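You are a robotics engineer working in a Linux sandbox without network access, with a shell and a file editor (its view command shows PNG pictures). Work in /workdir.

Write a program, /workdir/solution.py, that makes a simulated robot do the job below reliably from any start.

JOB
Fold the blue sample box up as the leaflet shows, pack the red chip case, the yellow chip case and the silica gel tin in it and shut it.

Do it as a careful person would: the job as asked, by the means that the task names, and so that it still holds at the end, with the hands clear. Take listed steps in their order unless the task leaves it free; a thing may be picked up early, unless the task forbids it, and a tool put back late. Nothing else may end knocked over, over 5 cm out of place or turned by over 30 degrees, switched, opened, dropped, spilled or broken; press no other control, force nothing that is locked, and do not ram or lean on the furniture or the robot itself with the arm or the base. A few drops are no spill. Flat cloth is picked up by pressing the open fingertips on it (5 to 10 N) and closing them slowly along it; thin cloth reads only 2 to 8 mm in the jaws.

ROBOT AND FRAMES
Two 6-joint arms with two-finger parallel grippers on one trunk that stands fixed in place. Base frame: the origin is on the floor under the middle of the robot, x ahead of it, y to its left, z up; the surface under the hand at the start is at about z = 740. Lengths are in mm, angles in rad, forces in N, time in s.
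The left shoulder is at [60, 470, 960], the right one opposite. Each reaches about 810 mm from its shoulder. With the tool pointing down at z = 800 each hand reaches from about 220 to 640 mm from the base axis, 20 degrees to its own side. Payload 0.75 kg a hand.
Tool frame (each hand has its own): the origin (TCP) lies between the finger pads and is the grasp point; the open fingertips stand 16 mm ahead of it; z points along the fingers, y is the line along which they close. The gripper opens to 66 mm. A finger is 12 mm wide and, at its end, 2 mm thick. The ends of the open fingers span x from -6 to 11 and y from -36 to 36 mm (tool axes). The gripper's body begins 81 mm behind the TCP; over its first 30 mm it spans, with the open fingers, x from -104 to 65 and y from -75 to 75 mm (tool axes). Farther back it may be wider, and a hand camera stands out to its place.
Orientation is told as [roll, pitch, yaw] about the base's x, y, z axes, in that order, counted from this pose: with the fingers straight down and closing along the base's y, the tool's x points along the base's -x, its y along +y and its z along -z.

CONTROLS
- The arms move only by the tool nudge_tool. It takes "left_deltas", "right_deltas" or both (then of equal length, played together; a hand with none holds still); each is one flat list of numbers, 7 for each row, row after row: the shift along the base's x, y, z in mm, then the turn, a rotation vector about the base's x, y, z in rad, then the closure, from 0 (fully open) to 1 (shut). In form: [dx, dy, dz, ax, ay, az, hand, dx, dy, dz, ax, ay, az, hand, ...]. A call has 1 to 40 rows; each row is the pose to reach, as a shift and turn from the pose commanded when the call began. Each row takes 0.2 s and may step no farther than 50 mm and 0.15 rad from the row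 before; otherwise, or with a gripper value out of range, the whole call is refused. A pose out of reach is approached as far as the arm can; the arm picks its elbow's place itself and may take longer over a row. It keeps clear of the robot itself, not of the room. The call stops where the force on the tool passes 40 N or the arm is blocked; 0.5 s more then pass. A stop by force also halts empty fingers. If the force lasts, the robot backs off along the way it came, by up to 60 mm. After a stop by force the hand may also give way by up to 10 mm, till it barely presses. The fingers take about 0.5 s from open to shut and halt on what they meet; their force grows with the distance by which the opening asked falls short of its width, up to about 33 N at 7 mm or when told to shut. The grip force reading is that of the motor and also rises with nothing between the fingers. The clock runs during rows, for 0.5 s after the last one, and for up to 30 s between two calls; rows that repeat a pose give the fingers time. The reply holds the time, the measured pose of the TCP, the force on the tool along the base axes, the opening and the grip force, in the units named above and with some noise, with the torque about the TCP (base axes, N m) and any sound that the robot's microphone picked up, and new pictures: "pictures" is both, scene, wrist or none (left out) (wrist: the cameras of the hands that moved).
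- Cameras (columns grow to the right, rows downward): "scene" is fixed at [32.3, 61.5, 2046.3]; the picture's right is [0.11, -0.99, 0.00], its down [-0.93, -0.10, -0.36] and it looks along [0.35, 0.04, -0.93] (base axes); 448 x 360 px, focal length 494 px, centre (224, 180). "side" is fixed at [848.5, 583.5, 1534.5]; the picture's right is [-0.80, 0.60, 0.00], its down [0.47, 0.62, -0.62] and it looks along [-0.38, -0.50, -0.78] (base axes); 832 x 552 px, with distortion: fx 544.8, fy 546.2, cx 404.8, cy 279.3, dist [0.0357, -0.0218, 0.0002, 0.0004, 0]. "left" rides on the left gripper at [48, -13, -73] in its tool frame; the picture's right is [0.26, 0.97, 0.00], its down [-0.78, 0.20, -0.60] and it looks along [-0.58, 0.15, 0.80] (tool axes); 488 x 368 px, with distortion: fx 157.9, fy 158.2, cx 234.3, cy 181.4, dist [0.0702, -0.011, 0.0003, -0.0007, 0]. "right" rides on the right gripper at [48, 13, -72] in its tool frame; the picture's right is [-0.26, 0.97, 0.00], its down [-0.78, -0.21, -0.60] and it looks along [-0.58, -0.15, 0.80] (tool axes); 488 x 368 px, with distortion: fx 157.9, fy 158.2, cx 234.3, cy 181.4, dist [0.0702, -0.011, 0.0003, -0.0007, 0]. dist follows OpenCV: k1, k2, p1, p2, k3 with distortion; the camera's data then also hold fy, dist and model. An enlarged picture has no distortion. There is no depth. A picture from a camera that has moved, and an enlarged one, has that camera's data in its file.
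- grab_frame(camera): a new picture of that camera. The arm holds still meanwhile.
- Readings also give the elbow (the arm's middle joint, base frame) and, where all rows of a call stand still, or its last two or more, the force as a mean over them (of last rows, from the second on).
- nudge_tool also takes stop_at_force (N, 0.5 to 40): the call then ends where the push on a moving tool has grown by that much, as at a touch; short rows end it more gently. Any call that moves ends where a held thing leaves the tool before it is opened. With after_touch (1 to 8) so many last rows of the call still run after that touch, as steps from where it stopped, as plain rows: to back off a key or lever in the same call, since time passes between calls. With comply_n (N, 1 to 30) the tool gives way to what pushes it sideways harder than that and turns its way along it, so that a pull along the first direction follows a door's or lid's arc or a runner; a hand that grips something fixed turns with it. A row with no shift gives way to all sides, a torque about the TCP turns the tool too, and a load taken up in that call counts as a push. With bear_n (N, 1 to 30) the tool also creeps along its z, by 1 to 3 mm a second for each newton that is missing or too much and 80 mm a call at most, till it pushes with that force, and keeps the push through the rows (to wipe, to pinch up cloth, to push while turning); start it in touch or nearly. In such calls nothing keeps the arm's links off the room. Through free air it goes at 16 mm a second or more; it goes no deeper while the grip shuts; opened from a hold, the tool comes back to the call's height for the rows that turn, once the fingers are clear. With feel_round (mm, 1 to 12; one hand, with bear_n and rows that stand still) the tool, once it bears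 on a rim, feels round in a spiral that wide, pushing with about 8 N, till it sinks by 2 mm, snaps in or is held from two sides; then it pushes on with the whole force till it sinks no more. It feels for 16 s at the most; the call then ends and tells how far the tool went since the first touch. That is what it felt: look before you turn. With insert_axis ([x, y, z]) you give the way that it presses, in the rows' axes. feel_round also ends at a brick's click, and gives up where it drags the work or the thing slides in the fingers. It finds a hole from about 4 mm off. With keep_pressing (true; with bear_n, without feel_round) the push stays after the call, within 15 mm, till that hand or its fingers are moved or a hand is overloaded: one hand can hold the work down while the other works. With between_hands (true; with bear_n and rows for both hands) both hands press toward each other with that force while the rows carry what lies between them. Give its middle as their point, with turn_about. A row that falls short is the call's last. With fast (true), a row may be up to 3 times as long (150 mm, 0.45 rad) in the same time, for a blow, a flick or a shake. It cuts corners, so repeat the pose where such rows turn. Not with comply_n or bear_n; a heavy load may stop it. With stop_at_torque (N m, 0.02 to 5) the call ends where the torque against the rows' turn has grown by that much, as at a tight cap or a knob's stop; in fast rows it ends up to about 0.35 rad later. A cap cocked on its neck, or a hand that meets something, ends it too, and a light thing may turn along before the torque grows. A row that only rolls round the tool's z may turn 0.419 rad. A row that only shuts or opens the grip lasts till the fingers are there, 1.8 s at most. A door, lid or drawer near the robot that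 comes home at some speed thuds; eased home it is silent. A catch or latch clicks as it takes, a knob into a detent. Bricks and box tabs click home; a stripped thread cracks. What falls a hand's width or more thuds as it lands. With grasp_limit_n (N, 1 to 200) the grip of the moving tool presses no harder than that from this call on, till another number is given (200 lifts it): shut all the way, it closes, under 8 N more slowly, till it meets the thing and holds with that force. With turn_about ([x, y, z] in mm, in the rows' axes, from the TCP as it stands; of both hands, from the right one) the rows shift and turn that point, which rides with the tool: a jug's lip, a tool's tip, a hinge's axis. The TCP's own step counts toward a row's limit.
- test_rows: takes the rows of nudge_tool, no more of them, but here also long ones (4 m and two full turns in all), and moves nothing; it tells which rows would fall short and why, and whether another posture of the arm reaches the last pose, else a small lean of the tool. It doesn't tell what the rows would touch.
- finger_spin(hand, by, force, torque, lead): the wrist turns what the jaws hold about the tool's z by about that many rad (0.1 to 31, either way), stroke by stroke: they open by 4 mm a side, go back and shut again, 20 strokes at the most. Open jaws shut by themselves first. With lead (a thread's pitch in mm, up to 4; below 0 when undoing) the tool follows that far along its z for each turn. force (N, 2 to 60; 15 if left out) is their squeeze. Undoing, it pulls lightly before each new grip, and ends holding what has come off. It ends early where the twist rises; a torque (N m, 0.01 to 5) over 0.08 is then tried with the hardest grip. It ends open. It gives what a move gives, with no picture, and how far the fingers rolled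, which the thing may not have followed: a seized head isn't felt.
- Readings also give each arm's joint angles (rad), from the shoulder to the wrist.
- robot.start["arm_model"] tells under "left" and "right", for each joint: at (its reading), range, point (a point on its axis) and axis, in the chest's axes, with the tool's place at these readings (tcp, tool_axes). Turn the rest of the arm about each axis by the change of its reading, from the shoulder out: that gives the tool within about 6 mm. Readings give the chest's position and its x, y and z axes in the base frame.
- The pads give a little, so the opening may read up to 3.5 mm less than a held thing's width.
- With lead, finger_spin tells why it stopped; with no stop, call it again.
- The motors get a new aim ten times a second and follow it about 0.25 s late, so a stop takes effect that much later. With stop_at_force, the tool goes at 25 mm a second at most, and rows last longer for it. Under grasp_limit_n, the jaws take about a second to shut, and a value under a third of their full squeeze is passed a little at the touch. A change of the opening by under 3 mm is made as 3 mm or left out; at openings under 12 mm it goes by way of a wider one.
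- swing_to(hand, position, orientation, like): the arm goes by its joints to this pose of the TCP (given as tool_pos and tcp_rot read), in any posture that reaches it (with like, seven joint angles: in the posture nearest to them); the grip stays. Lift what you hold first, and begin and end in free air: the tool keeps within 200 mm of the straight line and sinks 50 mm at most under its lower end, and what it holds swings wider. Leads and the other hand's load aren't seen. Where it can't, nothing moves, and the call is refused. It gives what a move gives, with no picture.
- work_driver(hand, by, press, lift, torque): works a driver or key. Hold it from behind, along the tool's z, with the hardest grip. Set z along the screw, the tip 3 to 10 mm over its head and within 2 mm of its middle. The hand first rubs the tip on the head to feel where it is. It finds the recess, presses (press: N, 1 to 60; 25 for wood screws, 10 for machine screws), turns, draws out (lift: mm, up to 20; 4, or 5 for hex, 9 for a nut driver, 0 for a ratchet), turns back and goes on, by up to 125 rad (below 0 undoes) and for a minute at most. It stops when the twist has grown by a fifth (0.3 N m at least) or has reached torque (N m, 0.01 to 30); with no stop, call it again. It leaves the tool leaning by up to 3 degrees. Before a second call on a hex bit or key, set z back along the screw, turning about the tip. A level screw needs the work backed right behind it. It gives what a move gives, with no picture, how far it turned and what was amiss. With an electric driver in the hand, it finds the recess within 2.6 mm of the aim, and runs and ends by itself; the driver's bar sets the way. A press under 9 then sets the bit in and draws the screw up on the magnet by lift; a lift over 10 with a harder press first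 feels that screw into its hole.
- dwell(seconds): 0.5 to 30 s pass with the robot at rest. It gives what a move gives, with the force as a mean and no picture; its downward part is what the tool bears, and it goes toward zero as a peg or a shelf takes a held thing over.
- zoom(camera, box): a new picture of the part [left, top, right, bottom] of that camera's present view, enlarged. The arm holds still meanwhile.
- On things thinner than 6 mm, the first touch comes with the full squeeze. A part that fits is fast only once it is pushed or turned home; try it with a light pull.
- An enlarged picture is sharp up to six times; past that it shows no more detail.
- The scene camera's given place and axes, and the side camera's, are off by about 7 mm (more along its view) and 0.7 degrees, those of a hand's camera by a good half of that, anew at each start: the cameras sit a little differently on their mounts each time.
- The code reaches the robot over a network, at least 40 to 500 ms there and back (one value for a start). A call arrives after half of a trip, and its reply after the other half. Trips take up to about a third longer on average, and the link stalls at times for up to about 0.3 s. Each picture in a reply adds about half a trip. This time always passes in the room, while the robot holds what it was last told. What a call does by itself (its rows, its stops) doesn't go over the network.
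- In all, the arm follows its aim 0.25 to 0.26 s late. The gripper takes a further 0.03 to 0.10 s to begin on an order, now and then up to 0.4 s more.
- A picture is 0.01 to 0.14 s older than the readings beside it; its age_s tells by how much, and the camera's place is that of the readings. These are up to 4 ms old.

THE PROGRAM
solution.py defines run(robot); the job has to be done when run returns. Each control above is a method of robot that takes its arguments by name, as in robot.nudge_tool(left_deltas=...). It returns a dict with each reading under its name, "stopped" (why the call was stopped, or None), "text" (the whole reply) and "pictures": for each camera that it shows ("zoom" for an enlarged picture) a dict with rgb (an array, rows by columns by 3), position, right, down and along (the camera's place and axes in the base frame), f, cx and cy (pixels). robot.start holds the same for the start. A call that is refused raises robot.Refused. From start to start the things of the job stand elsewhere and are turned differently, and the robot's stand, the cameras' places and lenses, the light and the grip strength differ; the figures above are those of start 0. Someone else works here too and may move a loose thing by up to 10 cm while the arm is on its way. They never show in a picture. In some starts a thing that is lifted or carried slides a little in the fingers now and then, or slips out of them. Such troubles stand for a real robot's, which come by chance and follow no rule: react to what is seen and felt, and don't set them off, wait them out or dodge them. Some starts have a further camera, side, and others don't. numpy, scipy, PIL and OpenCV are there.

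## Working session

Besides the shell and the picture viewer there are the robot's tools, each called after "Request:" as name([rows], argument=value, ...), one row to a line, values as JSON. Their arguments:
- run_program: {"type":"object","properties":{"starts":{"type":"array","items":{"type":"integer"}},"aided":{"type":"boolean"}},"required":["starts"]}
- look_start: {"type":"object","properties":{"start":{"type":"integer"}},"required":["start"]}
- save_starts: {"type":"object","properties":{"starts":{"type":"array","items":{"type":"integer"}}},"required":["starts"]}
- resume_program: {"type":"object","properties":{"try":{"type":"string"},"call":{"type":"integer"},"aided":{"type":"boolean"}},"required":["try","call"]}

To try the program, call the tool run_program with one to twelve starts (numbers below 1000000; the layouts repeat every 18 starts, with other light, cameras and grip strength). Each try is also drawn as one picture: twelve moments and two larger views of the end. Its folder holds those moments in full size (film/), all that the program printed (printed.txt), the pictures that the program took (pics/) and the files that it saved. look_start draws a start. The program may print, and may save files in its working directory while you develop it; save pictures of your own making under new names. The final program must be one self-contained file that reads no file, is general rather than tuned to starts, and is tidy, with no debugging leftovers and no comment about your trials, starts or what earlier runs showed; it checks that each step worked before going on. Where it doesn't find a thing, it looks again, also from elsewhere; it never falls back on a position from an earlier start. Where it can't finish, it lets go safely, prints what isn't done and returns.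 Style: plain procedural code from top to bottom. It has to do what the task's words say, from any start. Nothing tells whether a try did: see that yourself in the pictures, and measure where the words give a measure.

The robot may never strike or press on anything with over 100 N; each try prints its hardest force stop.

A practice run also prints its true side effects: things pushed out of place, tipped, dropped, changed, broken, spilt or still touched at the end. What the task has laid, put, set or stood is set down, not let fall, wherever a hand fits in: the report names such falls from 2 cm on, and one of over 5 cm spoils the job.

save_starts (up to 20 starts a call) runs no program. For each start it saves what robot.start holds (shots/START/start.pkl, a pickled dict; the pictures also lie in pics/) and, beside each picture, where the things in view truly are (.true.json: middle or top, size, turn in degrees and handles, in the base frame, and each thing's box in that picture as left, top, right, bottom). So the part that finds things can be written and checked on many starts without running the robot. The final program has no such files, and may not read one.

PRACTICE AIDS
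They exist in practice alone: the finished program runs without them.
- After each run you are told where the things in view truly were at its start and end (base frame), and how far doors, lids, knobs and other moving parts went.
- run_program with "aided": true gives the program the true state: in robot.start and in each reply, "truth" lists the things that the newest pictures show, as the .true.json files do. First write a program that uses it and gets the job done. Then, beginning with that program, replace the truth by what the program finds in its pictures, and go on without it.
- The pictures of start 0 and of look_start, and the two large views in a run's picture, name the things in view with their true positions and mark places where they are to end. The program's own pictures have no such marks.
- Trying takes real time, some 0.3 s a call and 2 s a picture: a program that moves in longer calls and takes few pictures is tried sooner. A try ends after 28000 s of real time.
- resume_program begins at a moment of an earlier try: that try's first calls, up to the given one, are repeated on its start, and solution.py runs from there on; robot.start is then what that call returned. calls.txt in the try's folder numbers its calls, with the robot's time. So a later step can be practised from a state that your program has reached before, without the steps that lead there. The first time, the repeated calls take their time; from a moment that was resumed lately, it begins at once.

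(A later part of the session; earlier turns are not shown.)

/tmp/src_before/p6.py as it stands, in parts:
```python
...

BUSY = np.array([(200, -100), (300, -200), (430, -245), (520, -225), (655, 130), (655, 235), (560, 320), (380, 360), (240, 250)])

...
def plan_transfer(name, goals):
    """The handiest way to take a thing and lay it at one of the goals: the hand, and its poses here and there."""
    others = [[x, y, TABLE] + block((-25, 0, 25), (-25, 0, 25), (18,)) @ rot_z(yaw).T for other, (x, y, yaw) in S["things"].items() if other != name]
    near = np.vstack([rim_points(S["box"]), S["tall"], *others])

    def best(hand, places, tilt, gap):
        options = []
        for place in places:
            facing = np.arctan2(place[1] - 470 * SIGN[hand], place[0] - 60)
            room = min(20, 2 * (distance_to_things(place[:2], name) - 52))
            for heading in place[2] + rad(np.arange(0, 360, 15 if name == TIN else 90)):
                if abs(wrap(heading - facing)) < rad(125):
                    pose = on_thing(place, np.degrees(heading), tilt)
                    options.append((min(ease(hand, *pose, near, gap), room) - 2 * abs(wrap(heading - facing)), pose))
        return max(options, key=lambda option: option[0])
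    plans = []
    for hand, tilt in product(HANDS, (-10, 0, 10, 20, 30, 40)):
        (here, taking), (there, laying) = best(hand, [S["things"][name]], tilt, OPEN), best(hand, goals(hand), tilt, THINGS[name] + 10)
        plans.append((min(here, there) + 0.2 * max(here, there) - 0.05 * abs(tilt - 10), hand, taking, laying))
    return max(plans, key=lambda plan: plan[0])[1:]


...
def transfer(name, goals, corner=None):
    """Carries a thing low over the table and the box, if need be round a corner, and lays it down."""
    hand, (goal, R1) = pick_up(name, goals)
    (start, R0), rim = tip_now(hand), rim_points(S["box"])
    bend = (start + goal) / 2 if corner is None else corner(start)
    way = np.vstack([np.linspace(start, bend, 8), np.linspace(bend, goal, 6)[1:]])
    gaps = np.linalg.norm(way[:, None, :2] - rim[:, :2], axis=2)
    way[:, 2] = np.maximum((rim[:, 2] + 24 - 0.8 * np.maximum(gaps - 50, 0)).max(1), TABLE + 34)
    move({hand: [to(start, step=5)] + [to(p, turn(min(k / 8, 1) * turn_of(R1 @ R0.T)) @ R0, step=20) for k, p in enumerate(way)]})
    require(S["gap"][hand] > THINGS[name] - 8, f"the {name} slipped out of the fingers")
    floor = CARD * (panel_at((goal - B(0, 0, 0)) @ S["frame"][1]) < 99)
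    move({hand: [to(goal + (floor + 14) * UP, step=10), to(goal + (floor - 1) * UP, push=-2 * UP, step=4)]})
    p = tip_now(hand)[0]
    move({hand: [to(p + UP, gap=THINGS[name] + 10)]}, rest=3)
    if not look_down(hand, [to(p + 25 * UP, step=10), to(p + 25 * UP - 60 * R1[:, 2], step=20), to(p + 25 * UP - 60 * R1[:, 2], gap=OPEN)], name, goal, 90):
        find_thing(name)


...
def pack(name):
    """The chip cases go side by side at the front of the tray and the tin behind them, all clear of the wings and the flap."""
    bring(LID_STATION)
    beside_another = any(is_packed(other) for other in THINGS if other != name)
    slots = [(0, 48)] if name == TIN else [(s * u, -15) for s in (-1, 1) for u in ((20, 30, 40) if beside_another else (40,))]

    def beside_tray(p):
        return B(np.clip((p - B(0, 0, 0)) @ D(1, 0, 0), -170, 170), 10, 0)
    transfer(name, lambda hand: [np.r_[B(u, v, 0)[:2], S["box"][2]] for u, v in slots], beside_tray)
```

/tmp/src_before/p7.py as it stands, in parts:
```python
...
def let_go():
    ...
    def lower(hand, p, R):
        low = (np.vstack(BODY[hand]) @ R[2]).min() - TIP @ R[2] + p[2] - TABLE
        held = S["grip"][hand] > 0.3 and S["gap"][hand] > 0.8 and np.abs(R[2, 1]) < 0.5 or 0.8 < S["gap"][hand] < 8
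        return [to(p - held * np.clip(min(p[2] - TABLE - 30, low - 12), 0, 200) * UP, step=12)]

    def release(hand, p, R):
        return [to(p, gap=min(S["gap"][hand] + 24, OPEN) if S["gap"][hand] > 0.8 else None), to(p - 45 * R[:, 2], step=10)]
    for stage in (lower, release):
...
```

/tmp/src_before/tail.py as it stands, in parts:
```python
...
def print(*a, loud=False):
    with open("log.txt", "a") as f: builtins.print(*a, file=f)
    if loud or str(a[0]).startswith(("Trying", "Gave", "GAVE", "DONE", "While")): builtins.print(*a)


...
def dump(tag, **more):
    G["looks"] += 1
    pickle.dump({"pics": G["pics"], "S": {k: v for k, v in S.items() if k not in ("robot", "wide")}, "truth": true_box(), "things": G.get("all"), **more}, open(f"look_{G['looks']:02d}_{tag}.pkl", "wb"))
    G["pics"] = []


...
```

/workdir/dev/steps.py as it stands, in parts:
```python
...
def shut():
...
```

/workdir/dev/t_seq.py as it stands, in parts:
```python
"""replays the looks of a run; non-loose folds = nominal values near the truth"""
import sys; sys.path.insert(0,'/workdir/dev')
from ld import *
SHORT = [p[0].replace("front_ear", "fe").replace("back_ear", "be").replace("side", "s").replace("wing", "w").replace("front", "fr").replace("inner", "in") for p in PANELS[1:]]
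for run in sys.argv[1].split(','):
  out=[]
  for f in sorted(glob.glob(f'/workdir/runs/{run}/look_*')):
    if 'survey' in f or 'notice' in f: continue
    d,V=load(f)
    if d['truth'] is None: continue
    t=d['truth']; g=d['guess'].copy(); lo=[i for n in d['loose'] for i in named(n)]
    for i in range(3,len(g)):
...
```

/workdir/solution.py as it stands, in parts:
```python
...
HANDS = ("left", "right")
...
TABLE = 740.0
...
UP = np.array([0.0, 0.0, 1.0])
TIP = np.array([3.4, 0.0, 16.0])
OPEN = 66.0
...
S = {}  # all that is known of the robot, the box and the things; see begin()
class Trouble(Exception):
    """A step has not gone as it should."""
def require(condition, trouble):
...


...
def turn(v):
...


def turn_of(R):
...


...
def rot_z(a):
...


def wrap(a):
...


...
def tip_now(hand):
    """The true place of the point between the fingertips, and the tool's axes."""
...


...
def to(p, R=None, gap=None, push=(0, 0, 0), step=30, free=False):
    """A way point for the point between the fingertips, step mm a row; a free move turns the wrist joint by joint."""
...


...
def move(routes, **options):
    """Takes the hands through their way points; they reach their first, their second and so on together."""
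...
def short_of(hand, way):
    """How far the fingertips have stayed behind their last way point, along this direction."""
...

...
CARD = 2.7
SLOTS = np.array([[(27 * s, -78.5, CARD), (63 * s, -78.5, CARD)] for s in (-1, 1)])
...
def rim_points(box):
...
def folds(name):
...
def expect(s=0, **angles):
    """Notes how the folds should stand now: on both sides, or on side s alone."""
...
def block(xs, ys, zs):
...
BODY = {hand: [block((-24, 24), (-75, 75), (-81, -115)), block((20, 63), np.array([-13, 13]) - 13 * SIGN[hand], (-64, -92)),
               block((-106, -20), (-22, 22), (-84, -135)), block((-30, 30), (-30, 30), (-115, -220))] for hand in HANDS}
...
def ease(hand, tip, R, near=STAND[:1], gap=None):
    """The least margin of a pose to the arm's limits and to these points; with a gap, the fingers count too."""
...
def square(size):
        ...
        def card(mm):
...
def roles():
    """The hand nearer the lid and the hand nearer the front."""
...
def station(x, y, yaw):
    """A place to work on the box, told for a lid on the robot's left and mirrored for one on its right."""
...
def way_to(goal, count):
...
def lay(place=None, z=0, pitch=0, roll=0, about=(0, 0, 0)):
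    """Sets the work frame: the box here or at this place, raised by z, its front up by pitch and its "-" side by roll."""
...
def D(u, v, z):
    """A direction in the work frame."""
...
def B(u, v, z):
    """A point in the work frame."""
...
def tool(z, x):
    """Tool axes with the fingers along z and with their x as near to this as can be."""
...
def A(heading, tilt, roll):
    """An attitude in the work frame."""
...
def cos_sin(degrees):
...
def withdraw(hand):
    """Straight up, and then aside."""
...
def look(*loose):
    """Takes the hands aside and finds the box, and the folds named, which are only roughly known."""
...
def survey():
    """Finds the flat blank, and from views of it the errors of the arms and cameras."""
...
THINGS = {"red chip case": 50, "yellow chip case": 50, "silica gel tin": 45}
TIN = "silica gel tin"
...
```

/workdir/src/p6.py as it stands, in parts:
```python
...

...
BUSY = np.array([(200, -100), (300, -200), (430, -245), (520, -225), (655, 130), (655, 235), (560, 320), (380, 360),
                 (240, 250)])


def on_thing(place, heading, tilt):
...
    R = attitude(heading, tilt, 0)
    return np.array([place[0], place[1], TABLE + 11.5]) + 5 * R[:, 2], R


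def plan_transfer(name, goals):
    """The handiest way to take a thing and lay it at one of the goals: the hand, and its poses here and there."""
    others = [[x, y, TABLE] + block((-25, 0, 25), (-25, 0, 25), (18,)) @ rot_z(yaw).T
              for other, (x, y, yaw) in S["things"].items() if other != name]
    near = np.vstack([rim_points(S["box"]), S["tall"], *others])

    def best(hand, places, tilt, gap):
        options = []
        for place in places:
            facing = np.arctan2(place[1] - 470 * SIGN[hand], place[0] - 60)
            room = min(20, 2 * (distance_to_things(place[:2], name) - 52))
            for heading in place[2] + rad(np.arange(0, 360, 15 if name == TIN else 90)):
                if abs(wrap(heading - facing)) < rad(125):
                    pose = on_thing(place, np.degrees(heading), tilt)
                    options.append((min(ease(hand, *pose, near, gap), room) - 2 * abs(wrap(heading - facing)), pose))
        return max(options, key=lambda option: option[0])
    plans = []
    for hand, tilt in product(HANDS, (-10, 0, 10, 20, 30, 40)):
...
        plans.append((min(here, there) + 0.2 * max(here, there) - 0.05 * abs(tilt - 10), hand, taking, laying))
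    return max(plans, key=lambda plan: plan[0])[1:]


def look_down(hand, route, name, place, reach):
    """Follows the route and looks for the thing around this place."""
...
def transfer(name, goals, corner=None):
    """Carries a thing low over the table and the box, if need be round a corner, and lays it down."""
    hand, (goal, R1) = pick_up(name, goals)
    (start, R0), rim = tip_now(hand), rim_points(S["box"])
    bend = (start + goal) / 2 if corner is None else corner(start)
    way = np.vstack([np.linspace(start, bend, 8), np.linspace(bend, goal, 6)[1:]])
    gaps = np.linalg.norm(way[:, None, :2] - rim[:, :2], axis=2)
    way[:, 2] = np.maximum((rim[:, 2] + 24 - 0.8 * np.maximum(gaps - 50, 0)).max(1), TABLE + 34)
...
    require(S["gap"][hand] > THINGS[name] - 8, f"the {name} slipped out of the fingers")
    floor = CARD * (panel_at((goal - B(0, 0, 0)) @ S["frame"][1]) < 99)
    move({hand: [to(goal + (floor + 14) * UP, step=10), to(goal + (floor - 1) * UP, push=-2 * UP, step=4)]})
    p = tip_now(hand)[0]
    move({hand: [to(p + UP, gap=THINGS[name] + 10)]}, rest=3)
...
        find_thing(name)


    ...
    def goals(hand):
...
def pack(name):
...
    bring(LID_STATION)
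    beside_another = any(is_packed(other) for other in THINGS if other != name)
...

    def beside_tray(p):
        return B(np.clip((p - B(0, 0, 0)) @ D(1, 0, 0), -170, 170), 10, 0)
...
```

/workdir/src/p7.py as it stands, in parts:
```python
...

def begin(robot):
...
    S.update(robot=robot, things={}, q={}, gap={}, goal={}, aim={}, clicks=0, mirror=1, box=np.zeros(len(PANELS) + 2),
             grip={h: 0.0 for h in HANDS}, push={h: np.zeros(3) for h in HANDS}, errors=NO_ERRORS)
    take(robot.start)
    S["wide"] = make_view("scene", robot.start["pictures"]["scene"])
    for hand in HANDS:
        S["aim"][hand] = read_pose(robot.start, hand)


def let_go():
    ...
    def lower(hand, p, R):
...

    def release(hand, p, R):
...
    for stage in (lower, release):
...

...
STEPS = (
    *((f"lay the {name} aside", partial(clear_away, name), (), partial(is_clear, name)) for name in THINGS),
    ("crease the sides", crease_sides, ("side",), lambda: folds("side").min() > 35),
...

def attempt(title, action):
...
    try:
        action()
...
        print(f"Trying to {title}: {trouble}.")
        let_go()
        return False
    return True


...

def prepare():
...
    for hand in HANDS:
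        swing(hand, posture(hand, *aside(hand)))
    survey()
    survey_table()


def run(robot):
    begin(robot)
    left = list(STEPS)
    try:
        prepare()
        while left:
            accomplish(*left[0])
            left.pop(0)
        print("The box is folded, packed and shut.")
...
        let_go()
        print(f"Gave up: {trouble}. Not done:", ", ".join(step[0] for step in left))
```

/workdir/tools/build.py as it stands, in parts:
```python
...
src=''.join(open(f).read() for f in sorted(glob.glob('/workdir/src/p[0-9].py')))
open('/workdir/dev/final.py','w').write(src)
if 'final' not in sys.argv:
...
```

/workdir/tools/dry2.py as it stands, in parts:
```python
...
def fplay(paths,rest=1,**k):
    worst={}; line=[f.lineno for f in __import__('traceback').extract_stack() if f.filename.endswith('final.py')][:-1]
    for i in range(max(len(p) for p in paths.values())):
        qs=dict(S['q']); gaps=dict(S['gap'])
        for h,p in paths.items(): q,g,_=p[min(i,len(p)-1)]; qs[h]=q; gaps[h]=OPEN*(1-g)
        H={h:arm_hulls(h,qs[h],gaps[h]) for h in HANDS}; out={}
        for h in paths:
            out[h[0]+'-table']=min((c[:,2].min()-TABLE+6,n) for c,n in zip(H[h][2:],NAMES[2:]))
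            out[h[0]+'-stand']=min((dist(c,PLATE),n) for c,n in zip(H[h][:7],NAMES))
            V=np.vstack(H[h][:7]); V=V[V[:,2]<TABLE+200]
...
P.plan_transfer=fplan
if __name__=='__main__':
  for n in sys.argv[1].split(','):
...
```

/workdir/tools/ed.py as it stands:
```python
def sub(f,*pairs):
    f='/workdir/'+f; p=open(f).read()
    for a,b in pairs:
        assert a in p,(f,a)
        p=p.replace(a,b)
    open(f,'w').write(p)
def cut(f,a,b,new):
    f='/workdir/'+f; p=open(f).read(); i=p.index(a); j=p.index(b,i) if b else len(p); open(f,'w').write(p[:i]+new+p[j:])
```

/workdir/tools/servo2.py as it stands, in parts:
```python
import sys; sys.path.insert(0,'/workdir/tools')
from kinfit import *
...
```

```bash
cd /workdir; cat > src/p5.py <<'E'
# ---------------------------------------------------------------- holding and carrying the box

SIDES_STATION = (386, 6, -40)
FRONT_STATION = (412, 8, -4)
LID_STATION = (295, 0, -90)
SHUT_STATION = (400, -20, -15)
BACK_CREASE = (0, 86.6, CARD / 2)


def above(p, R, gap, height=160):
    """A way point over p, reached through free air."""
    return to([p[0], p[1], max(p[2], TABLE + height)], R, gap, step=40, free=True)


def rise(hand, height=110):
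    """Takes the push off the fingertips and lifts them."""
    p = tip_now(hand)[0]
    return [to(p, step=4), to([p[0], p[1], max(p[2], TABLE + height)], step=20)]


def hold(p, R, gap, force=20):
    """Both fingertips come down on the card and hold it to the table."""
    return [above(p, R, gap), to(p + 40 * UP, step=25), to(p + 9 * UP, step=12), to(p, push=-force * UP, step=4)]


def pad_pose(crease, out, along, reach, lean, flip):
    """A panel between the pads: the hand comes over its free edge, leaning along the crease, to reach mm from it."""
    c, n = cos_sin(lean)
    return crease + reach * out, tool(n * along - c * out, flip * along)


def side_pose(s, fold, v, depth, lean, flip, z=CARD / 2):
    """Side s, folded so, lies depth mm deep between the pads."""
    c, n = cos_sin(fold)
    return pad_pose(B(s * 81.5, v, z), D(s * c, 0, n), D(0, 1, 0), 51.2 - depth, lean, flip)


def take_card(poses):
    """Each hand goes on to its pose and shuts on the card there."""
    move({h: [to(*pose, step=9), to(*pose, gap=0)] for h, pose in poses.items()}, rest=3, grasp_limit_n=200)
    require(all(0.8 < S["gap"][h] < 8 for h in poses), "the card is not between the pads")


def take_side(hand, s, *grip):
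    """Takes a standing side from above; gives the hand's pose on it for a depth of the grip."""
    v, lean, flip = grip
    fold = folds("side")[int(s > 0)]
    p, R = side_pose(s, fold, v, -35, lean, flip)
    move({hand: [above(p, R, 40, 125), to(p, step=25)]})
    take_card({hand: side_pose(s, fold, v, 28, lean, flip)})
    return lambda depth=28: side_pose(s, 90, v, depth, lean, flip)


def leave(pose, gap=36):
    """Opens the pads and draws them off the card."""
    return [to(*pose(), step=5), to(*pose(), gap=gap), to(*pose(-40), step=14)]


def carry(goal):
    """Slides the box to the goal, held by whichever side and hand leave the most room."""
    way, near = way_to(goal, 5), rim_points(S["box"])

    def room(hand, s, v, lean, flip):
        lay()
        margins = [ease(hand, *side_pose(s, 90, v, 28, lean, flip), near)]
        for place, depth in [(way[0], -40), *((place, 28) for place in way[1:]), (way[-1], -40)]:
            lay(place)
            margins.append(ease(hand, *side_pose(s, 90, v, depth, lean, flip)))
        return min(margins) - 0.2 * abs(v - 10) - 0.2 * abs(lean)
    options = product(HANDS, (-1, 1), (-20, 10, 40), (-45, -25, 0, 25, 45), (-1, 1))
    hand, s, *grip = max(options, key=lambda option: room(*option))
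    lay()
    pose, route = take_side(hand, s, *grip), []
    for place in way:
        lay(place, 4)
        route.append(to(*pose(), step=15))
    move({hand: route})
    S["box"][:3] = goal
    lay()
    move({hand: leave(pose)})


def bring(place):
    """Sees to it that the box stands at this station."""
    goal = station(*place)
    for _ in range(3):
        if np.linalg.norm(goal[:2] - S["box"][:2]) < 14 and abs(wrap(goal[2] - S["box"][2])) < rad(5):
            return lay()
        carry(goal)
        look()
    raise Trouble("the box does not follow the hand")


# ---------------------------------------------------------------- the sides

def slot_pose(heading, tilt, ahead=-1.3, z=0.3):
    """The fingertips' lower corners stand on either side of the strip between the slots, so far ahead of their middle."""
    c, n = cos_sin(tilt)
    return B(0, SLOTS[0, 0, 1] + np.sign(heading) * (ahead + 5.5 * c), z + 5.5 * n), A(heading, tilt, 0)


def slot_lean(hand, heading):
    """The steepest lean at the slots that the arm takes with ease."""
    return max(((heading, tilt) for tilt in (30, 25, 20)), key=lambda lean: min(ease(hand, *slot_pose(*lean)), 6))


def pinch(hand, lean, holder, spots):
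    """While the holder keeps the blank still at one of these spots, the fingertips slide into the slots and shut."""
    holds = [(B(*spot, 4), A(swerve - lean[0], tilt, roll))
             for spot, swerve, tilt, roll in product(spots, (0, -25, 25, -50, 50), (35, 20, 50), (180, 0))]
    move({holder: hold(*max(holds, key=lambda pose: min(ease(holder, *pose), 20)), 30)})
    p, backward = slot_pose(*lean)[0], D(0, -np.sign(lean[0]), 0)
    for ahead in (4.5, 7, 2.5):
        move({hand: hold(*slot_pose(*lean, ahead, 2.3), OPEN, 10)})
        # Working the fingers frees them from the card's friction, so that a light pull draws them along.
        for pull in (5, 8, 11, 14):
            move({hand: [to(p + 3 * backward + UP, gap=gap, push=pull * backward - 10 * UP, step=1)
                         for gap in (OPEN, 59, OPEN)]}, rest=2)
            if short_of(hand, backward) < -0.5:
                break
        seat = p + (2 - short_of(hand, backward)) * backward
        move({hand: [to(seat, push=-12 * UP, step=1), to(seat, gap=40, push=-12 * UP)]}, rest=4, grasp_limit_n=14)
        if 48 < S["gap"][hand] < 57:
            return move({holder: rise(holder) + withdraw(holder)[1:]})
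        move({hand: rise(hand)})
    raise Trouble("the fingertips missed the slots")


def fetch_blank():
    """The hand nearer the lid takes a blank that the other cannot pinch to the middle of the table."""
    lid_hand, front_hand = roles()
    lean = slot_lean(lid_hand, -90)
    pinch(lid_hand, lean, front_hand, ((0, -170), (105, -115), (-105, -115)))
    route = [to(*slot_pose(*lean), step=4)]
    for place in way_to(station(*FRONT_STATION), 4):
        lay(place, 8)
        route.append(to(*slot_pose(*lean), step=9))
    move({lid_hand: route})
    S["box"][:3] = station(*FRONT_STATION)
    lay()
    p = slot_pose(*lean, z=1.5)[0]
    move({lid_hand: [to(p, step=4), to(p, gap=62), to(p + 50 * UP, step=10)]})
    survey()


def lift_blank():
    """Picks the flat blank up by the strip between its slots, and carries it to the station for the sides."""
    lid_hand, front_hand = roles()
    if ease(front_hand, *slot_pose(*slot_lean(front_hand, 90))) < 4:
        fetch_blank()
    lean = slot_lean(front_hand, 90)
    pinch(front_hand, lean, lid_hand, ((0, 110), (0, 250)))
    move({front_hand: [to(*slot_pose(*lean), step=4), to(*slot_pose(*lean, z=23), step=8)]})
    S["box"][:3] = station(*SIDES_STATION)
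    lay()
    move({front_hand: [to(B(0, -75, 30), A(90, 27, 0), step=9)]})
    require(S["gap"][front_hand] > 48, "the blank slipped out of the fingers")


def crease_sides():
    """Each hand takes a side of the lifted blank; they lay its floor on the table and fold the sides up."""
    lid_hand, front_hand = roles()
    lift_blank()

    def near(fold, z, depth=25):
        return side_pose(-1, fold, 0, depth, -40, -1, z)

    def far(fold, z, depth=25):
        return side_pose(1, fold, 0, depth, 30, -1, z)
    # The free hand takes the side next to it.
    lay(None, 80, 14, 10, (0, -75, 0))
    move({front_hand: [to(B(0, -75, 0), A(90, 38, 0), step=8)],
          lid_hand: [to(*near(5, 30, -45), 40, free=True), to(*near(5, 1, -15), step=15)]})
    take_card({lid_hand: near(5, 1)})
    # The other hand changes over from the slots to the far side.
    move({front_hand: [to(B(0, -75, 0), gap=60), to(B(0, -90, 50), step=15), to(B(80, -150, 100), step=30)]})
    lay(None, 85)
    move({lid_hand: [to(*near(5, 1), step=8)],
          front_hand: [to(*far(25, 0, -70), OPEN, free=True), to(*far(25, -50, -25), step=15)]})
    take_card({front_hand: far(25, -50)})
    # Down, up past square, and back to where the sides rest.
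    lay()
    hands = ((lid_hand, near), (front_hand, far))
    stages = ((30, 45), (40, 35), (50, 25), (60, 12), (70, 4), (82, 3), (95, 3))
    move({h: [to(*pose(fold, z)) for fold, z in stages] for h, pose in hands})
    expect(side=50)
    move({h: [to(*pose(fold, 2)) for fold in (85, 75, 65)] + leave(lambda depth=25: pose(58, 2, depth))
          for h, pose in hands})


def bearing(crease, s, fold, r, force=0, **options):
    """The shut fingertips bear on a side or a wing that is folded so far, r from this point of its crease."""
    c, n = cos_sin(fold)
    return to(B(s * (crease[0] + r * c + 3 * n), crease[1], CARD / 2 + r * n - 3 * c),
              push=force * D(-s * n, 0, c), **options)


def press_sides():
    """One hand holds the floor down while the other pushes a side in far enough to spring back upright."""
    bring(SIDES_STATION)
    for pusher, holder, s, now in zip(roles(), roles()[::-1], (-1, 1), folds("side")):
        at = partial(bearing, (81.5, 0), s)
        if now < 85:
            move({holder: hold(B(-26 * s, 0, 4), A(10 - 90 * s, 28, 180), 36, 25),
                  pusher: [above(B(s * 150, 0, 0), A(54 + 90 * s, 44, 90 * s), 0),
                           to(B(s * 150, 0, 70), step=25), to(B(s * 140, 0, 22), step=15)]})
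            move({pusher: [at(fold, 42, np.interp(fold, (50, 90, 130, 140), (0, 3, 4, 7)), step=8)
                           for fold in range(40, 141, 10)]}, rest=2)
            expect(s, side=88, front_ear=-18, back_ear=-18)
            for fold, force in ((145, 14), (147, 26 if now > 70 else 16)):
                move({pusher: [at(fold, 42, force, step=0.6)]}, rest=2)
            easing = ((140, 4), (125, 2), (110, 1), (95, 0), (80, 0), (70, 0))
            move({pusher: [at(fold, 42, force, step=12) for fold, force in easing] + [to(B(s * 130, 0, 130), step=25)]})
            move({holder: rise(holder, 130), pusher: withdraw(pusher)})


# ---------------------------------------------------------------- the ears and the front wall

def ear_pose(s, e, fold, away=0):
    """The flank of the shut fingers bears on the ear of side s at end e, folded so."""
    R = tool(D(0.2 * s + 0.1, -0.35 * e, -1), D(0, -e, 0))
    c, n = cos_sin(fold)
    out, normal, z = D(-s * n, e * c, 0), D(s * c, e * n, 0), 26
    tips = block((-5.5, 5.5), (-2, 2), (0,)) @ R.T
    edges = block((-27.5, 27.5), (-23, 23), (-61,)) @ R.T - tips
    tops = tips + edges * ((47 - z - tips[:, 2]) / edges[:, 2])[:, None]
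    return (B(81.5 * s, 83.2 * e, z) + (42 - tops.mean(0) @ out) * out
            + (CARD / 2 + away - (np.vstack([tips, tops]) @ normal).min()) * normal), R


def fold_ears(name, e, pusher, holder):
    """Sweeps the ears at one end in, far past square, while the other hand keeps their side upright."""
    bring(FRONT_STATION)
    for s, now in zip((-1, 1), folds(name)):
        if now < 78:
            pose, first = take_side(holder, s, -30 * e, 35 * e, -e), 40 if now > 59 else min(now - 19, -32)
            p, R = ear_pose(s, e, first, 8)
            move({holder: [to(*pose(), push=D(2 * s, 0, -6))],
                  pusher: [above(p, R, 0, 120), to(p + 40 * UP, step=25), to(p, step=15)]})
            move({pusher: [to(*ear_pose(s, e, fold), step=8) for fold in np.linspace(first + 10, 164, 16)]}, rest=2)
            expect(s, **{name: 88})
            move({pusher: [to(*ear_pose(s, e, fold, 3), step=15) for fold in np.linspace(164, 65, 6)]
                  + [to(ear_pose(s, e, 65, 3)[0] + D(0, 40 * e, 90), step=20)]})
            move({holder: leave(pose)})


def fold_front_ears():
    fold_ears("front_ear", -1, *roles()[::-1])


def fold_back_ears():
    fold_ears("back_ear", 1, *roles())


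def front_point(fold, r):
    """v and z of the point r from the crease of a front wall that is raised so far."""
    c, n = cos_sin(fold)
    return -86.6 - r * c, CARD / 2 + r * n


def one_tip(finger, v, z, tilt, gap, **options):
    """The leading (1) or the trailing (-1) fingertip of the hand at the front wall goes here."""
    c, n = cos_sin(tilt)
    return to(B(34, v, z) - finger * gap / 2 * D(0, c, n), A(94, tilt, 90), gap, **options)


def hold_floor():
    return hold(B(-24, 24, 4), A(-80, 28, 180), 36)


def crease_front():
    """One hand lifts the front end on to a finger of the other, which then raises the wall."""
    bring(FRONT_STATION)
    lid_hand, front_hand = roles()
    pose = take_side(lid_hand, -1, -20, -25, 1)
    ready, under = one_tip(-1, -240, 10, 55, OPEN, step=20), one_tip(-1, -170, 9, 55, OPEN, step=10)
    lay(None, 0, 5, 0, (0, 342, 0))
    move({lid_hand: [to(*pose(), step=6)], front_hand: [above(ready["p"], ready["R"], OPEN, 130), ready]})
    move({front_hand: [under]})
    lay(None, 8)
    move({lid_hand: leave(pose)})
    lay()
    move({lid_hand: rise(lid_hand, 130)[1:] + hold_floor()})
    path = ((12, 88), (25, 88), (40, 84), (55, 78), (70, 74))
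    move({front_hand: [one_tip(-1, *front_point(fold, r), 55, OPEN, step=7) for fold, r in path]})
    expect(front=34)
    move({front_hand: [one_tip(-1, *front_point(fold, r), 55, OPEN, step=14) for fold, r in path[3:0:-1]]
          + [one_tip(-1, -230, 25, 55, OPEN)]})
    move({lid_hand: rise(lid_hand)})


def crease_top(hand):
    """Raises the front wall, and bends what stands above the ears over them."""
    start, path = one_tip(1, -205, 25, 42, 0, step=20), ((15, 98, 42), (28, 91, 42), (42, 83, 40), (55, 76, 35))
    move({hand: [above(start["p"], start["R"], 0, 130), start]})
    move({hand: [one_tip(1, *front_point(fold, r), tilt, 0, step=8) for fold, r, tilt in path]
          + [one_tip(1, -112, 72, 25, 0, step=6), one_tip(1, -100, 70, 12, 0, step=6), one_tip(1, -100, 70, 5, 36)]})
    # A wall that leans in swings the ears under the inner wall, where they prop it; further strokes let it lean out.
    for stroke in (((-90, 70, 5, 0), (-83, 69.5, 10, 20), (-75, 66, 15, 50), (-70.5, 60, 17, 75), (-69, 53, 18, 95)),
                   ((-72, 59, 8, 105), (-72, 53, 20, 103)), ((-75, 59, 8, 110), (-74, 53, 23, 106))):
        move({hand: [one_tip(1, v, z, 5, 36, push=force * D(0, *cos_sin(-slope)), step=3) for v, z, force, slope in stroke]})
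        if short_of(hand, -UP) < 1:
            break
    move({hand: [one_tip(1, v, z, 5, 56, push=D(0, -pull, -4), step=6)
                 for v, z, pull in ((-55, 51, 0), (-47, 45, 0), (-50, 37, 2.5))]})
    require(short_of(hand, -UP) < 12, "the inner wall has caught on the ears")


def raise_rolled_wall(hand):
    """One finger raises a front wall that has sprung open again, and the other comes down on its inner wall."""
    start = one_tip(-1, -165, 16, 55, OPEN, step=20)
    move({hand: [above(start["p"], start["R"], OPEN, 130), start]})
    move({hand: [one_tip(-1, *front_point(fold, 38), 55, OPEN, step=7) for fold in (28, 45, 60, 75, 86)]
          + [one_tip(-1, -89.5, 36, tilt, gap, step=7) for tilt, gap in ((40, OPEN), (25, 60), (12, 52))]})


def curl(slope, r):
    """The leading fingertip bears on the inner wall, which stands slope degrees off the front wall, r from its crease."""
    c, n = cos_sin(slope)
    v = -80 + r * n + 1.4 * c
    return one_tip(1, v, 51.5 - r * c + 1.4 * n, 0, v + 92, push=-3 * D(0, c, n), step=5)


def roll_front():
    """Rolls the wall's top and the inner wall over the ears, squeezes them together and slides the tabs home."""
    bring(FRONT_STATION)
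    lid_hand, front_hand = roles()
    astride = partial(B, 34, -83)
    move({lid_hand: hold_floor()})
    (crease_top if folds("top")[0] + folds("inner")[0] < 60 else raise_rolled_wall)(front_hand)
    expect(front=90, top=80, inner=100)
    move({front_hand: [curl(slope, r) for slope, r in ((60, 39), (46, 43), (34, 45.5), (22, 46.5))]})
    for squeeze in (8, 14, 8):
        if S["clicks"] < 2:
            move({front_hand: [to(astride(8), gap=0, step=3)]}, rest=18, grasp_limit_n=200)
            require(S["gap"][front_hand] < 12, "the inner wall does not go in")
            move({front_hand: [to(astride(10), gap=16), to(astride(20), step=5)]})
            move({front_hand: [to(astride(20), gap=0)]}, rest=5, grasp_limit_n=squeeze)
            move({front_hand: [to(astride(18), push=-10 * UP, step=2),
                               to(astride(12), push=-(10 + 0.8 * squeeze) * UP, step=1)]}, rest=2)
    move({front_hand: [to(astride(16), gap=36), to(astride(110), step=15)]})
    move({lid_hand: rise(lid_hand)})


# ---------------------------------------------------------------- the back wall and the lid

def crease_back():
    """Stands the tray up over its back wall, which stays on the table, and sets it down again."""
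    expect(front=90, top=80, inner=100, side=90, front_ear=90)
    bring(FRONT_STATION)
    lid_hand, front_hand = roles()
    pose = take_side(lid_hand, -1, 42, 25, 1)

    def pitched(pitch, z=0, **options):
        lay(None, z, pitch, 0, BACK_CREASE)
        return to(*pose(), **options)

    def under(pitch):
        lay(None, 0, pitch, 0, BACK_CREASE)
        return B(-10, -65, -3 - 23 * np.tan(rad(max(62 - pitch, 0))))
    # One hand tips the tray until the fingers of the other fit under its floor.
    ready = [above(B(-10, -150, 0), A(95, 45, 90), 0, 130), to(B(-10, -135, 40), step=25), to(B(-10, -110, 10), step=15)]
    move({lid_hand: [pitched(21, 5, step=5)], front_hand: ready})
    move({front_hand: [to(under(21) + 4 * UP, step=10)]})
    expect(back=24)
    pitches = (30, 40, 50, 60, 70, 80, 92)
    move({lid_hand: [pitched(p, push=-7 * UP, step=20) for p in pitches],
          front_hand: [to(under(p), step=30) for p in pitches]})
    pitches = (80, 65, 50)
    move({lid_hand: [pitched(p, step=15) for p in pitches],
          front_hand: [to(under(p) + D(0, -1.5, -1) * (80 - p), step=40) for p in pitches]})
    lay()
    move({front_hand: [to(B(60, -170, 130), step=40)]})
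    move({lid_hand: [pitched(p, 1, step=15) for p in (35, 15, 0)] + leave(pose)})


def lid_slope(share):
    """How steeply a point of the lid, this share of the way from its crease, stands over the back crease."""
    return folds("back")[0] + share * folds("lid")[0]


def crease_flap():
    """Takes the flap between the pads and folds it far over the lid, which goes down on the table."""
    bring(FRONT_STATION)
    lid_hand, slope = roles()[0], lid_slope(0.76)

    def flap(back, fold, depth=24):
        lay(None, 0, -back, 0, BACK_CREASE)
        return pad_pose(B(-10, 300.4, CARD / 2), D(0, *cos_sin(fold)), D(1, 0, 0), 41.6 - depth, 15, -1)
    now = folds("flap")[0] + 0.24 * folds("lid")[0]
    p, R = flap(slope, now, -35)
    move({lid_hand: [above(p, R, OPEN, 230), to(p, step=25)]})
    take_card({lid_hand: flap(slope, now)})
    expect(flap=72)
    stages = ((slope, 25), (27, 50), (24, 75), (18, 105), (11, 122), (4, 137))
    move({lid_hand: [to(*flap(back, fold), step=20) for back, fold in stages if fold > now]})
    move({lid_hand: [to(*flap(back, fold), step=20) for back, fold in ((14, 112), (22, 92), (slope, 76))]
          + leave(lambda depth=24: flap(slope, 74, depth))})


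def crease_wings():
    """Each hand takes a wing and folds it up."""
    bring(LID_STATION)
    hands, slope = list(zip(roles(), (-1, 1), folds("wing"))), lid_slope(0.64)
    lay(None, 0, -slope, 0, BACK_CREASE)

    def wing(s, fold, depth=22):
        c, n = cos_sin(fold)
        return pad_pose(B(s * 77, 230, CARD / 2), D(s * c, 0, n), D(0, 1, 0), 43.1 - depth, 22 - slope, -1)
    move({h: [above(*wing(s, now + 18, -45), 50), to(*wing(s, now + 18, -25), step=20)] for h, s, now in hands})
    take_card({h: wing(s, now + 18) for h, s, now in hands})
    expect(wing=52)
    # The wings go past square in turn, for there is no room over the lid for both hands.
    pairs = ((30, 30), (45, 45), (60, 52), (80, 50), (102, 48), (80, 52), (62, 62), (52, 80), (48, 102))
    move({h: [to(*wing(s, pair[s > 0]), step=20) for pair in pairs] for h, s, _ in hands})
    move({h: [to(*wing(s, 58), step=20)] + leave(lambda depth=22: wing(s, 58, depth)) for h, s, _ in hands})


def press_wings():
    """One hand holds the lid flat while the other presses a wing down on it, so that it springs back square."""
    bring(LID_STATION)
    slope = lid_slope(0.5)
    pressing = ((35, 0), (50, 1), (70, 3), (90, 5), (115, 6), (135, 6), (150, 6), (170, 7))
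    easing = ((150, 4), (125, 2), (100, 0), (70, 0))

    def on_lid(share, off=4):
        c, n = cos_sin(slope * share)
        return B(0, 86.6 + 103 * c, off + 103 * n)
    for pusher, holder, s, now in zip(roles(), roles()[::-1], (-1, 1), folds("wing")):
        at = partial(bearing, (77, 218), s)
        if now < 86:
            move({holder: [above(on_lid(1), A(90 - 20 * s, 28, 180), 54), to(on_lid(1, 18), step=15)]
                  + [to(on_lid(share), step=10) for share in (1, 0.6, 0.3, 0)] + [to(on_lid(0), push=-25 * UP)],
                  pusher: [above(B(s * 170, 218, 0), A(90 + 75 * s, 42, 90 * s), 0, 130)]})
            expect(s, wing=93)
            move({pusher: [at(25, 70, step=20), at(25, 42, step=12)]
                  + [at(fold, 31, force, step=8) for fold, force in pressing]}, rest=2)
            move({pusher: [at(fold, 31, force, step=12) for fold, force in easing] + [at(65, 100, step=20)]})
            move({holder: [to(on_lid(share), step=12) for share in (0, 0.4, 0.8)]
                  + [to(on_lid(1, 70), step=20), to(B(-s * 130, 200, 160))]})


def straddle(fold, force=0, stop=0, **options):
    """One fingertip bears on the lid, shut so far, and the other on the back wall behind it."""
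    c, n = cos_sin(fold)
    upper, lower = np.array([86.6 - 42 * n + 1.5 * c, 52.3 + 42 * c + 1.5 * n]), np.array([89.0, 37])
    span = upper - lower
    return to(B(0, *(upper + lower) / 2), A(-82, np.degrees(np.arctan2(span[1], -span[0])), -90), np.linalg.norm(span),
              push=D(0, -force * c - stop, -force * n), **options)


def on_flap(lid, flap, force=0, off=0, **options):
    """The fingertips bear on the flap's face, with the lid shut and the flap folded so far."""
    (c, n), (fc, fn) = cos_sin(lid), cos_sin(lid + flap)
    off += CARD / 2 + 5.5 * abs(np.sin(rad(lid + flap - 135)))
    return to(B(0, 86.6 - 163 * n - 28 * fn + off * fc, 52.3 + 163 * c + 28 * fc + off * fn), A(90, 45, 180),
              push=force * D(0, n, -c), **options)


def shut_lid():
    """One hand raises the back wall and lowers the lid; the other holds the box, tucks the flap in and presses the lid."""
    bring(SHUT_STATION)
    lid_hand, front_hand = roles()
    flap, spring = folds("flap")[0], 3 if folds("lid")[0] < 30 else 1
    # The back wall comes up against the ears, and the lid over the tray.
    move({front_hand: hold(B(0, -83, 54), A(90, 42, 180), 56),
          lid_hand: [above(B(0, 380, 0), A(-82, 84, -90), 0, 190), to(B(0, 350, 84))]})
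    move({lid_hand: [to(B(0, 200, 84), step=15), to(B(0, 150, 88), push=D(0, -2, 0), step=10),
                     to(B(0, 150, 65), A(-82, 77, -90), 57, push=D(0, -2, 0), step=6),
                     straddle(16, 2, 2, step=8), straddle(18, 2, 5, step=4)]})
    move({lid_hand: [straddle(fold, spring, 5, step=4) for fold in (24, 34, 42, 50, 60)] + [straddle(60, spring, 1)]})
    # The flap is bent in until its edge is behind the inner wall.
    move({front_hand: [to(B(0, -83, 56), step=4), to(B(0, -125, 70), step=10), to(B(0, -125, 145), step=15),
                       on_flap(60, flap, off=14, step=10)]})
    expect(back=88, lid=94, flap=86)
    for tuck in (((60, flap, 0), (60, 0.6 * flap + 44, 2), (61, 0.3 * flap + 77, 3), (63, 112, 4)),
                 ((68, 115, 4), (73, 115, 4), (78, 113, 4))):
        move({front_hand: [on_flap(*stage, step=3) for stage in tuck],
              lid_hand: [straddle(lid, spring + 1, force) for lid, _, force in tuck]})
    require(short_of(front_hand, -UP) < 5, "the flap has caught on the front wall")
    # The lid is pressed home at its front edge.
    move({lid_hand: [straddle(80, 12, 4)]})
    move({front_hand: [to(B(0, -100, 68), step=5), to(B(0, -95, 110), step=15), to(B(0, -55, 100), step=15)],
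          lid_hand: [straddle(84, 12, 1)]})
    move({front_hand: [to(B(0, -55, 55), step=6), to(B(0, -55, 53), push=-15 * UP)],
          lid_hand: [straddle(86, 4), straddle(86)]})
    move({lid_hand: [to(B(0, 110, 110), step=12)]})
    move({front_hand: rise(front_hand)})
E
PYTHONPATH=tools python3 - <<'E'
from ed import *
sub('src/p6.py',
('''BUSY = np.array([(200, -100), (300, -200), (430, -245), (520, -225), (655, 130), (655, 235), (560, 320), (380, 360), (240, 250)])''',
'''# The part of the table that the box and the hands sweep at the stations, for a lid on the robot's left.
BUSY = np.array([(200, -100), (300, -200), (430, -245), (520, -225), (655, 130), (655, 235), (560, 320), (380, 360),
                 (240, 250)])'''),
('''def on_thing(place, heading, tilt):
''','''def on_thing(place, heading, tilt):
    """The pose of a hand that holds a thing lying on the table here."""
'''),
('''(18,)) @ rot_z(yaw).T for other, (x, y, yaw) in S["things"].items() if other != name]''','''(18,)) @ rot_z(yaw).T
              for other, (x, y, yaw) in S["things"].items() if other != name]'''),
('''        (here, taking), (there, laying) = best(hand, [S["things"][name]], tilt, OPEN), best(hand, goals(hand), tilt, THINGS[name] + 10)''',
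'''        here, taking = best(hand, [S["things"][name]], tilt, OPEN)
        there, laying = best(hand, goals(hand), tilt, THINGS[name] + 10)'''),
('''    move({hand: [to(start, step=5)] + [to(p, turn(min(k / 8, 1) * turn_of(R1 @ R0.T)) @ R0, step=20) for k, p in enumerate(way)]})''',
'''    twist = turn_of(R1 @ R0.T)
    move({hand: [to(start, step=5)] + [to(p, turn(min(k / 8, 1) * twist) @ R0, step=20) for k, p in enumerate(way)]})'''),
('''    if not look_down(hand, [to(p + 25 * UP, step=10), to(p + 25 * UP - 60 * R1[:, 2], step=20), to(p + 25 * UP - 60 * R1[:, 2], gap=OPEN)], name, goal, 90):''',
'''    hover = p + 25 * UP - 60 * R1[:, 2]
    if not look_down(hand, [to(p + 25 * UP, step=10), to(hover, step=20), to(hover, gap=OPEN)], name, goal, 90):'''),
('''    """The chip cases go side by side at the front of the tray and the tin behind them, all clear of the wings and the flap."""''',
'''    """The chip cases go side by side at the front of the tray and the tin behind them, clear of the wings and the flap."""'''),
('''    slots = [(0, 48)] if name == TIN else [(s * u, -15) for s in (-1, 1) for u in ((20, 30, 40) if beside_another else (40,))]''',
'''    offsets = (20, 30, 40) if beside_another else (40,)
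    places = [(0, 48)] if name == TIN else [(s * u, -15) for s in (-1, 1) for u in offsets]'''),
('''for u, v in slots], beside_tray)
''','''for u, v in places], beside_tray)


'''))
sub('src/p7.py',
('''def begin(robot):
''','''def begin(robot):
    """Sets up what is known at the start."""
'''),
('''        low = (np.vstack(BODY[hand]) @ R[2]).min() - TIP @ R[2] + p[2] - TABLE
        held = S["grip"][hand] > 0.3 and S["gap"][hand] > 0.8 and np.abs(R[2, 1]) < 0.5 or 0.8 < S["gap"][hand] < 8
        return [to(p - held * np.clip(min(p[2] - TABLE - 30, low - 12), 0, 200) * UP, step=12)]
''','''        gap, room = S["gap"][hand], (np.vstack(BODY[hand]) @ R[2]).min() - TIP @ R[2] + p[2] - TABLE
        holds_card, holds_more = 0.8 < gap < 8, gap >= 8 and S["grip"][hand] > 0.3 and abs(R[2, 1]) < 0.5
        drop = np.clip(min(p[2] - TABLE - 30, room - 12), 0, 200) if holds_card or holds_more else 0
        return [to(p - drop * UP, step=12)]
'''),
('''        return [to(p, gap=min(S["gap"][hand] + 24, OPEN) if S["gap"][hand] > 0.8 else None), to(p - 45 * R[:, 2], step=10)]''',
'''        gap = S["gap"][hand]
        return [to(p, gap=min(gap + 24, OPEN) if gap > 0.8 else None), to(p - 45 * R[:, 2], step=10)]'''),
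('STEPS = (\n','# Each step: its title, what does it, the folds to measure after it, and the test that it is done.\nSTEPS = (\n'),
('''def attempt(title, action):
    try:
        action()
    except Trouble as trouble:''','''def attempt(title, action):
    """Tells whether the action ran to its end; if not, the hands let go."""
    try:
        action()
    except (Trouble, ValueError) as trouble:'''),
('''def prepare():
''','''def prepare():
    """Brings the arms into their working posture and finds the box and the things."""
'''),
('''        print("The box is folded, packed and shut.")
    except Trouble as trouble:''','''        print("The box is folded, packed and shut.")
    except (Trouble, ValueError) as trouble:'''))
E
python3 tools/build.py final; awk 'length>125{print FNR": "$0}' solution.py; grep -n -B3 '^# -----' solution.py | grep -v '^--' | awk 'NR%4==1||NR%4==2' | head -40
```

```text
15-from scipy.spatial import ConvexHull
16-from scipy.spatial.transform import Rotation
76-    return (a + np.pi) % (2 * np.pi) - np.pi
77-
168-    return q
169-
342-    S["aim"][hand], S["push"][hand] = (p, R), np.zeros(3)
343-
467-        S["box"][named(name + ("", "+", "-")[s])] = rad(angle)
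468-
509-                          for points, faces, extra in rooms])
510-
601-    return cv2.remap(image, px[..., 0], px[..., 1], cv2.INTER_LINEAR)
602-
757-    return x[:len(box)], {name: x[span[name]] for name in spreads}, agreement
758-
808-    return np.cos(rad(degrees)), np.sin(rad(degrees))
809-
876-    raise Trouble("the flat box was not found")
877-
983-    return np.min([np.linalg.norm(places - other, axis=-1) for other in others], axis=0)
984-
1076-    raise Trouble("the box does not follow the hand")
1077-
1199-            move({holder: rise(holder, 130), pusher: withdraw(pusher)})
1200-
1327-    move({lid_hand: rise(lid_hand)})
1328-
1473-    move({front_hand: rise(front_hand)})
1474-
1597-    transfer(name, lambda hand: [np.r_[B(u, v, 0)[:2], S["box"][2]] for u, v in places], beside_tray)
1598-
```

```bash
cd /workdir; python3 - <<'E'
import ast
def fs(p):
    t=ast.parse(open(p).read()); d={}
    for n in t.body:
        if isinstance(n,ast.FunctionDef):
            if ast.get_docstring(n): n.body=n.body[1:]
            d[n.name]=ast.dump(n)
    return d
a,b=fs('/tmp/sol_before.py'),fs('solution.py')
print([k for k in b if a.get(k)!=b[k]])
E
cat > /tmp/h.py <<'E'
import sys,hashlib,runpy,io,contextlib
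sys.path.insert(0,'/workdir/tools'); sys.path.insert(0,'/workdir/dev')
src=open('/workdir/tools/dry2.py').read().replace("    worst={};","    HH.append(np.round(np.concatenate([np.r_[c[0],c[1],c[2]] for p in paths.values() for c in p]),5).tobytes()+repr((rest,k)).encode()); worst={};")
g={'__name__':'__main__','HH':[]}
sys.argv=['x','3,6']
with contextlib.redirect_stdout(io.StringIO()) as o: exec(src,g)
print(len(g['HH']),hashlib.md5(b''.join(g['HH'])).hexdigest(), o.getvalue().count('TROUBLE'))
E
python3 /tmp/h.py; cp /tmp/sol_before.py dev/final.py; python3 /tmp/h.py; python3 tools/build.py final; timeout 300 python3 dev/t_seq.py 062_start17 2>&1 | tail -12 | cut -c1-160
```

```text
['square', 'robot_mask', 'model_edges', 'find_edges', 'fit_edges', 'search_box', 'likeness', 'fit_all', 'fit_box', 'survey', 'clear_plan', 'mean_over', 'views_over_table', 'survey_table', 'distance_to_things', 'carry', 'crease_sides', 'press_sides', 'crease_top', 'roll_front', 'press_wings', 'plan_transfer', 'transfer', 'pack', 'let_go', 'attempt', 'run']
334 0d4fd752935d541671f0b07194903344 0
334 0d4fd752935d541671f0b07194903344 0
062_start17 clear_away_ 0.98 6,1,0.9 ; crease_side 0.94 4,-0,0.9 ; press_sides 0.94 5,-1,0.9 ; fold_front_ 0.76 4,0,0.8 ; fold_front_ 0.93 5,-1,0.8 fe-:+4; fold
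```

```bash
cd /workdir; md5sum solution.py
```

```text
fa907c29efb10655cd28a46e2fcefd85  solution.py
```

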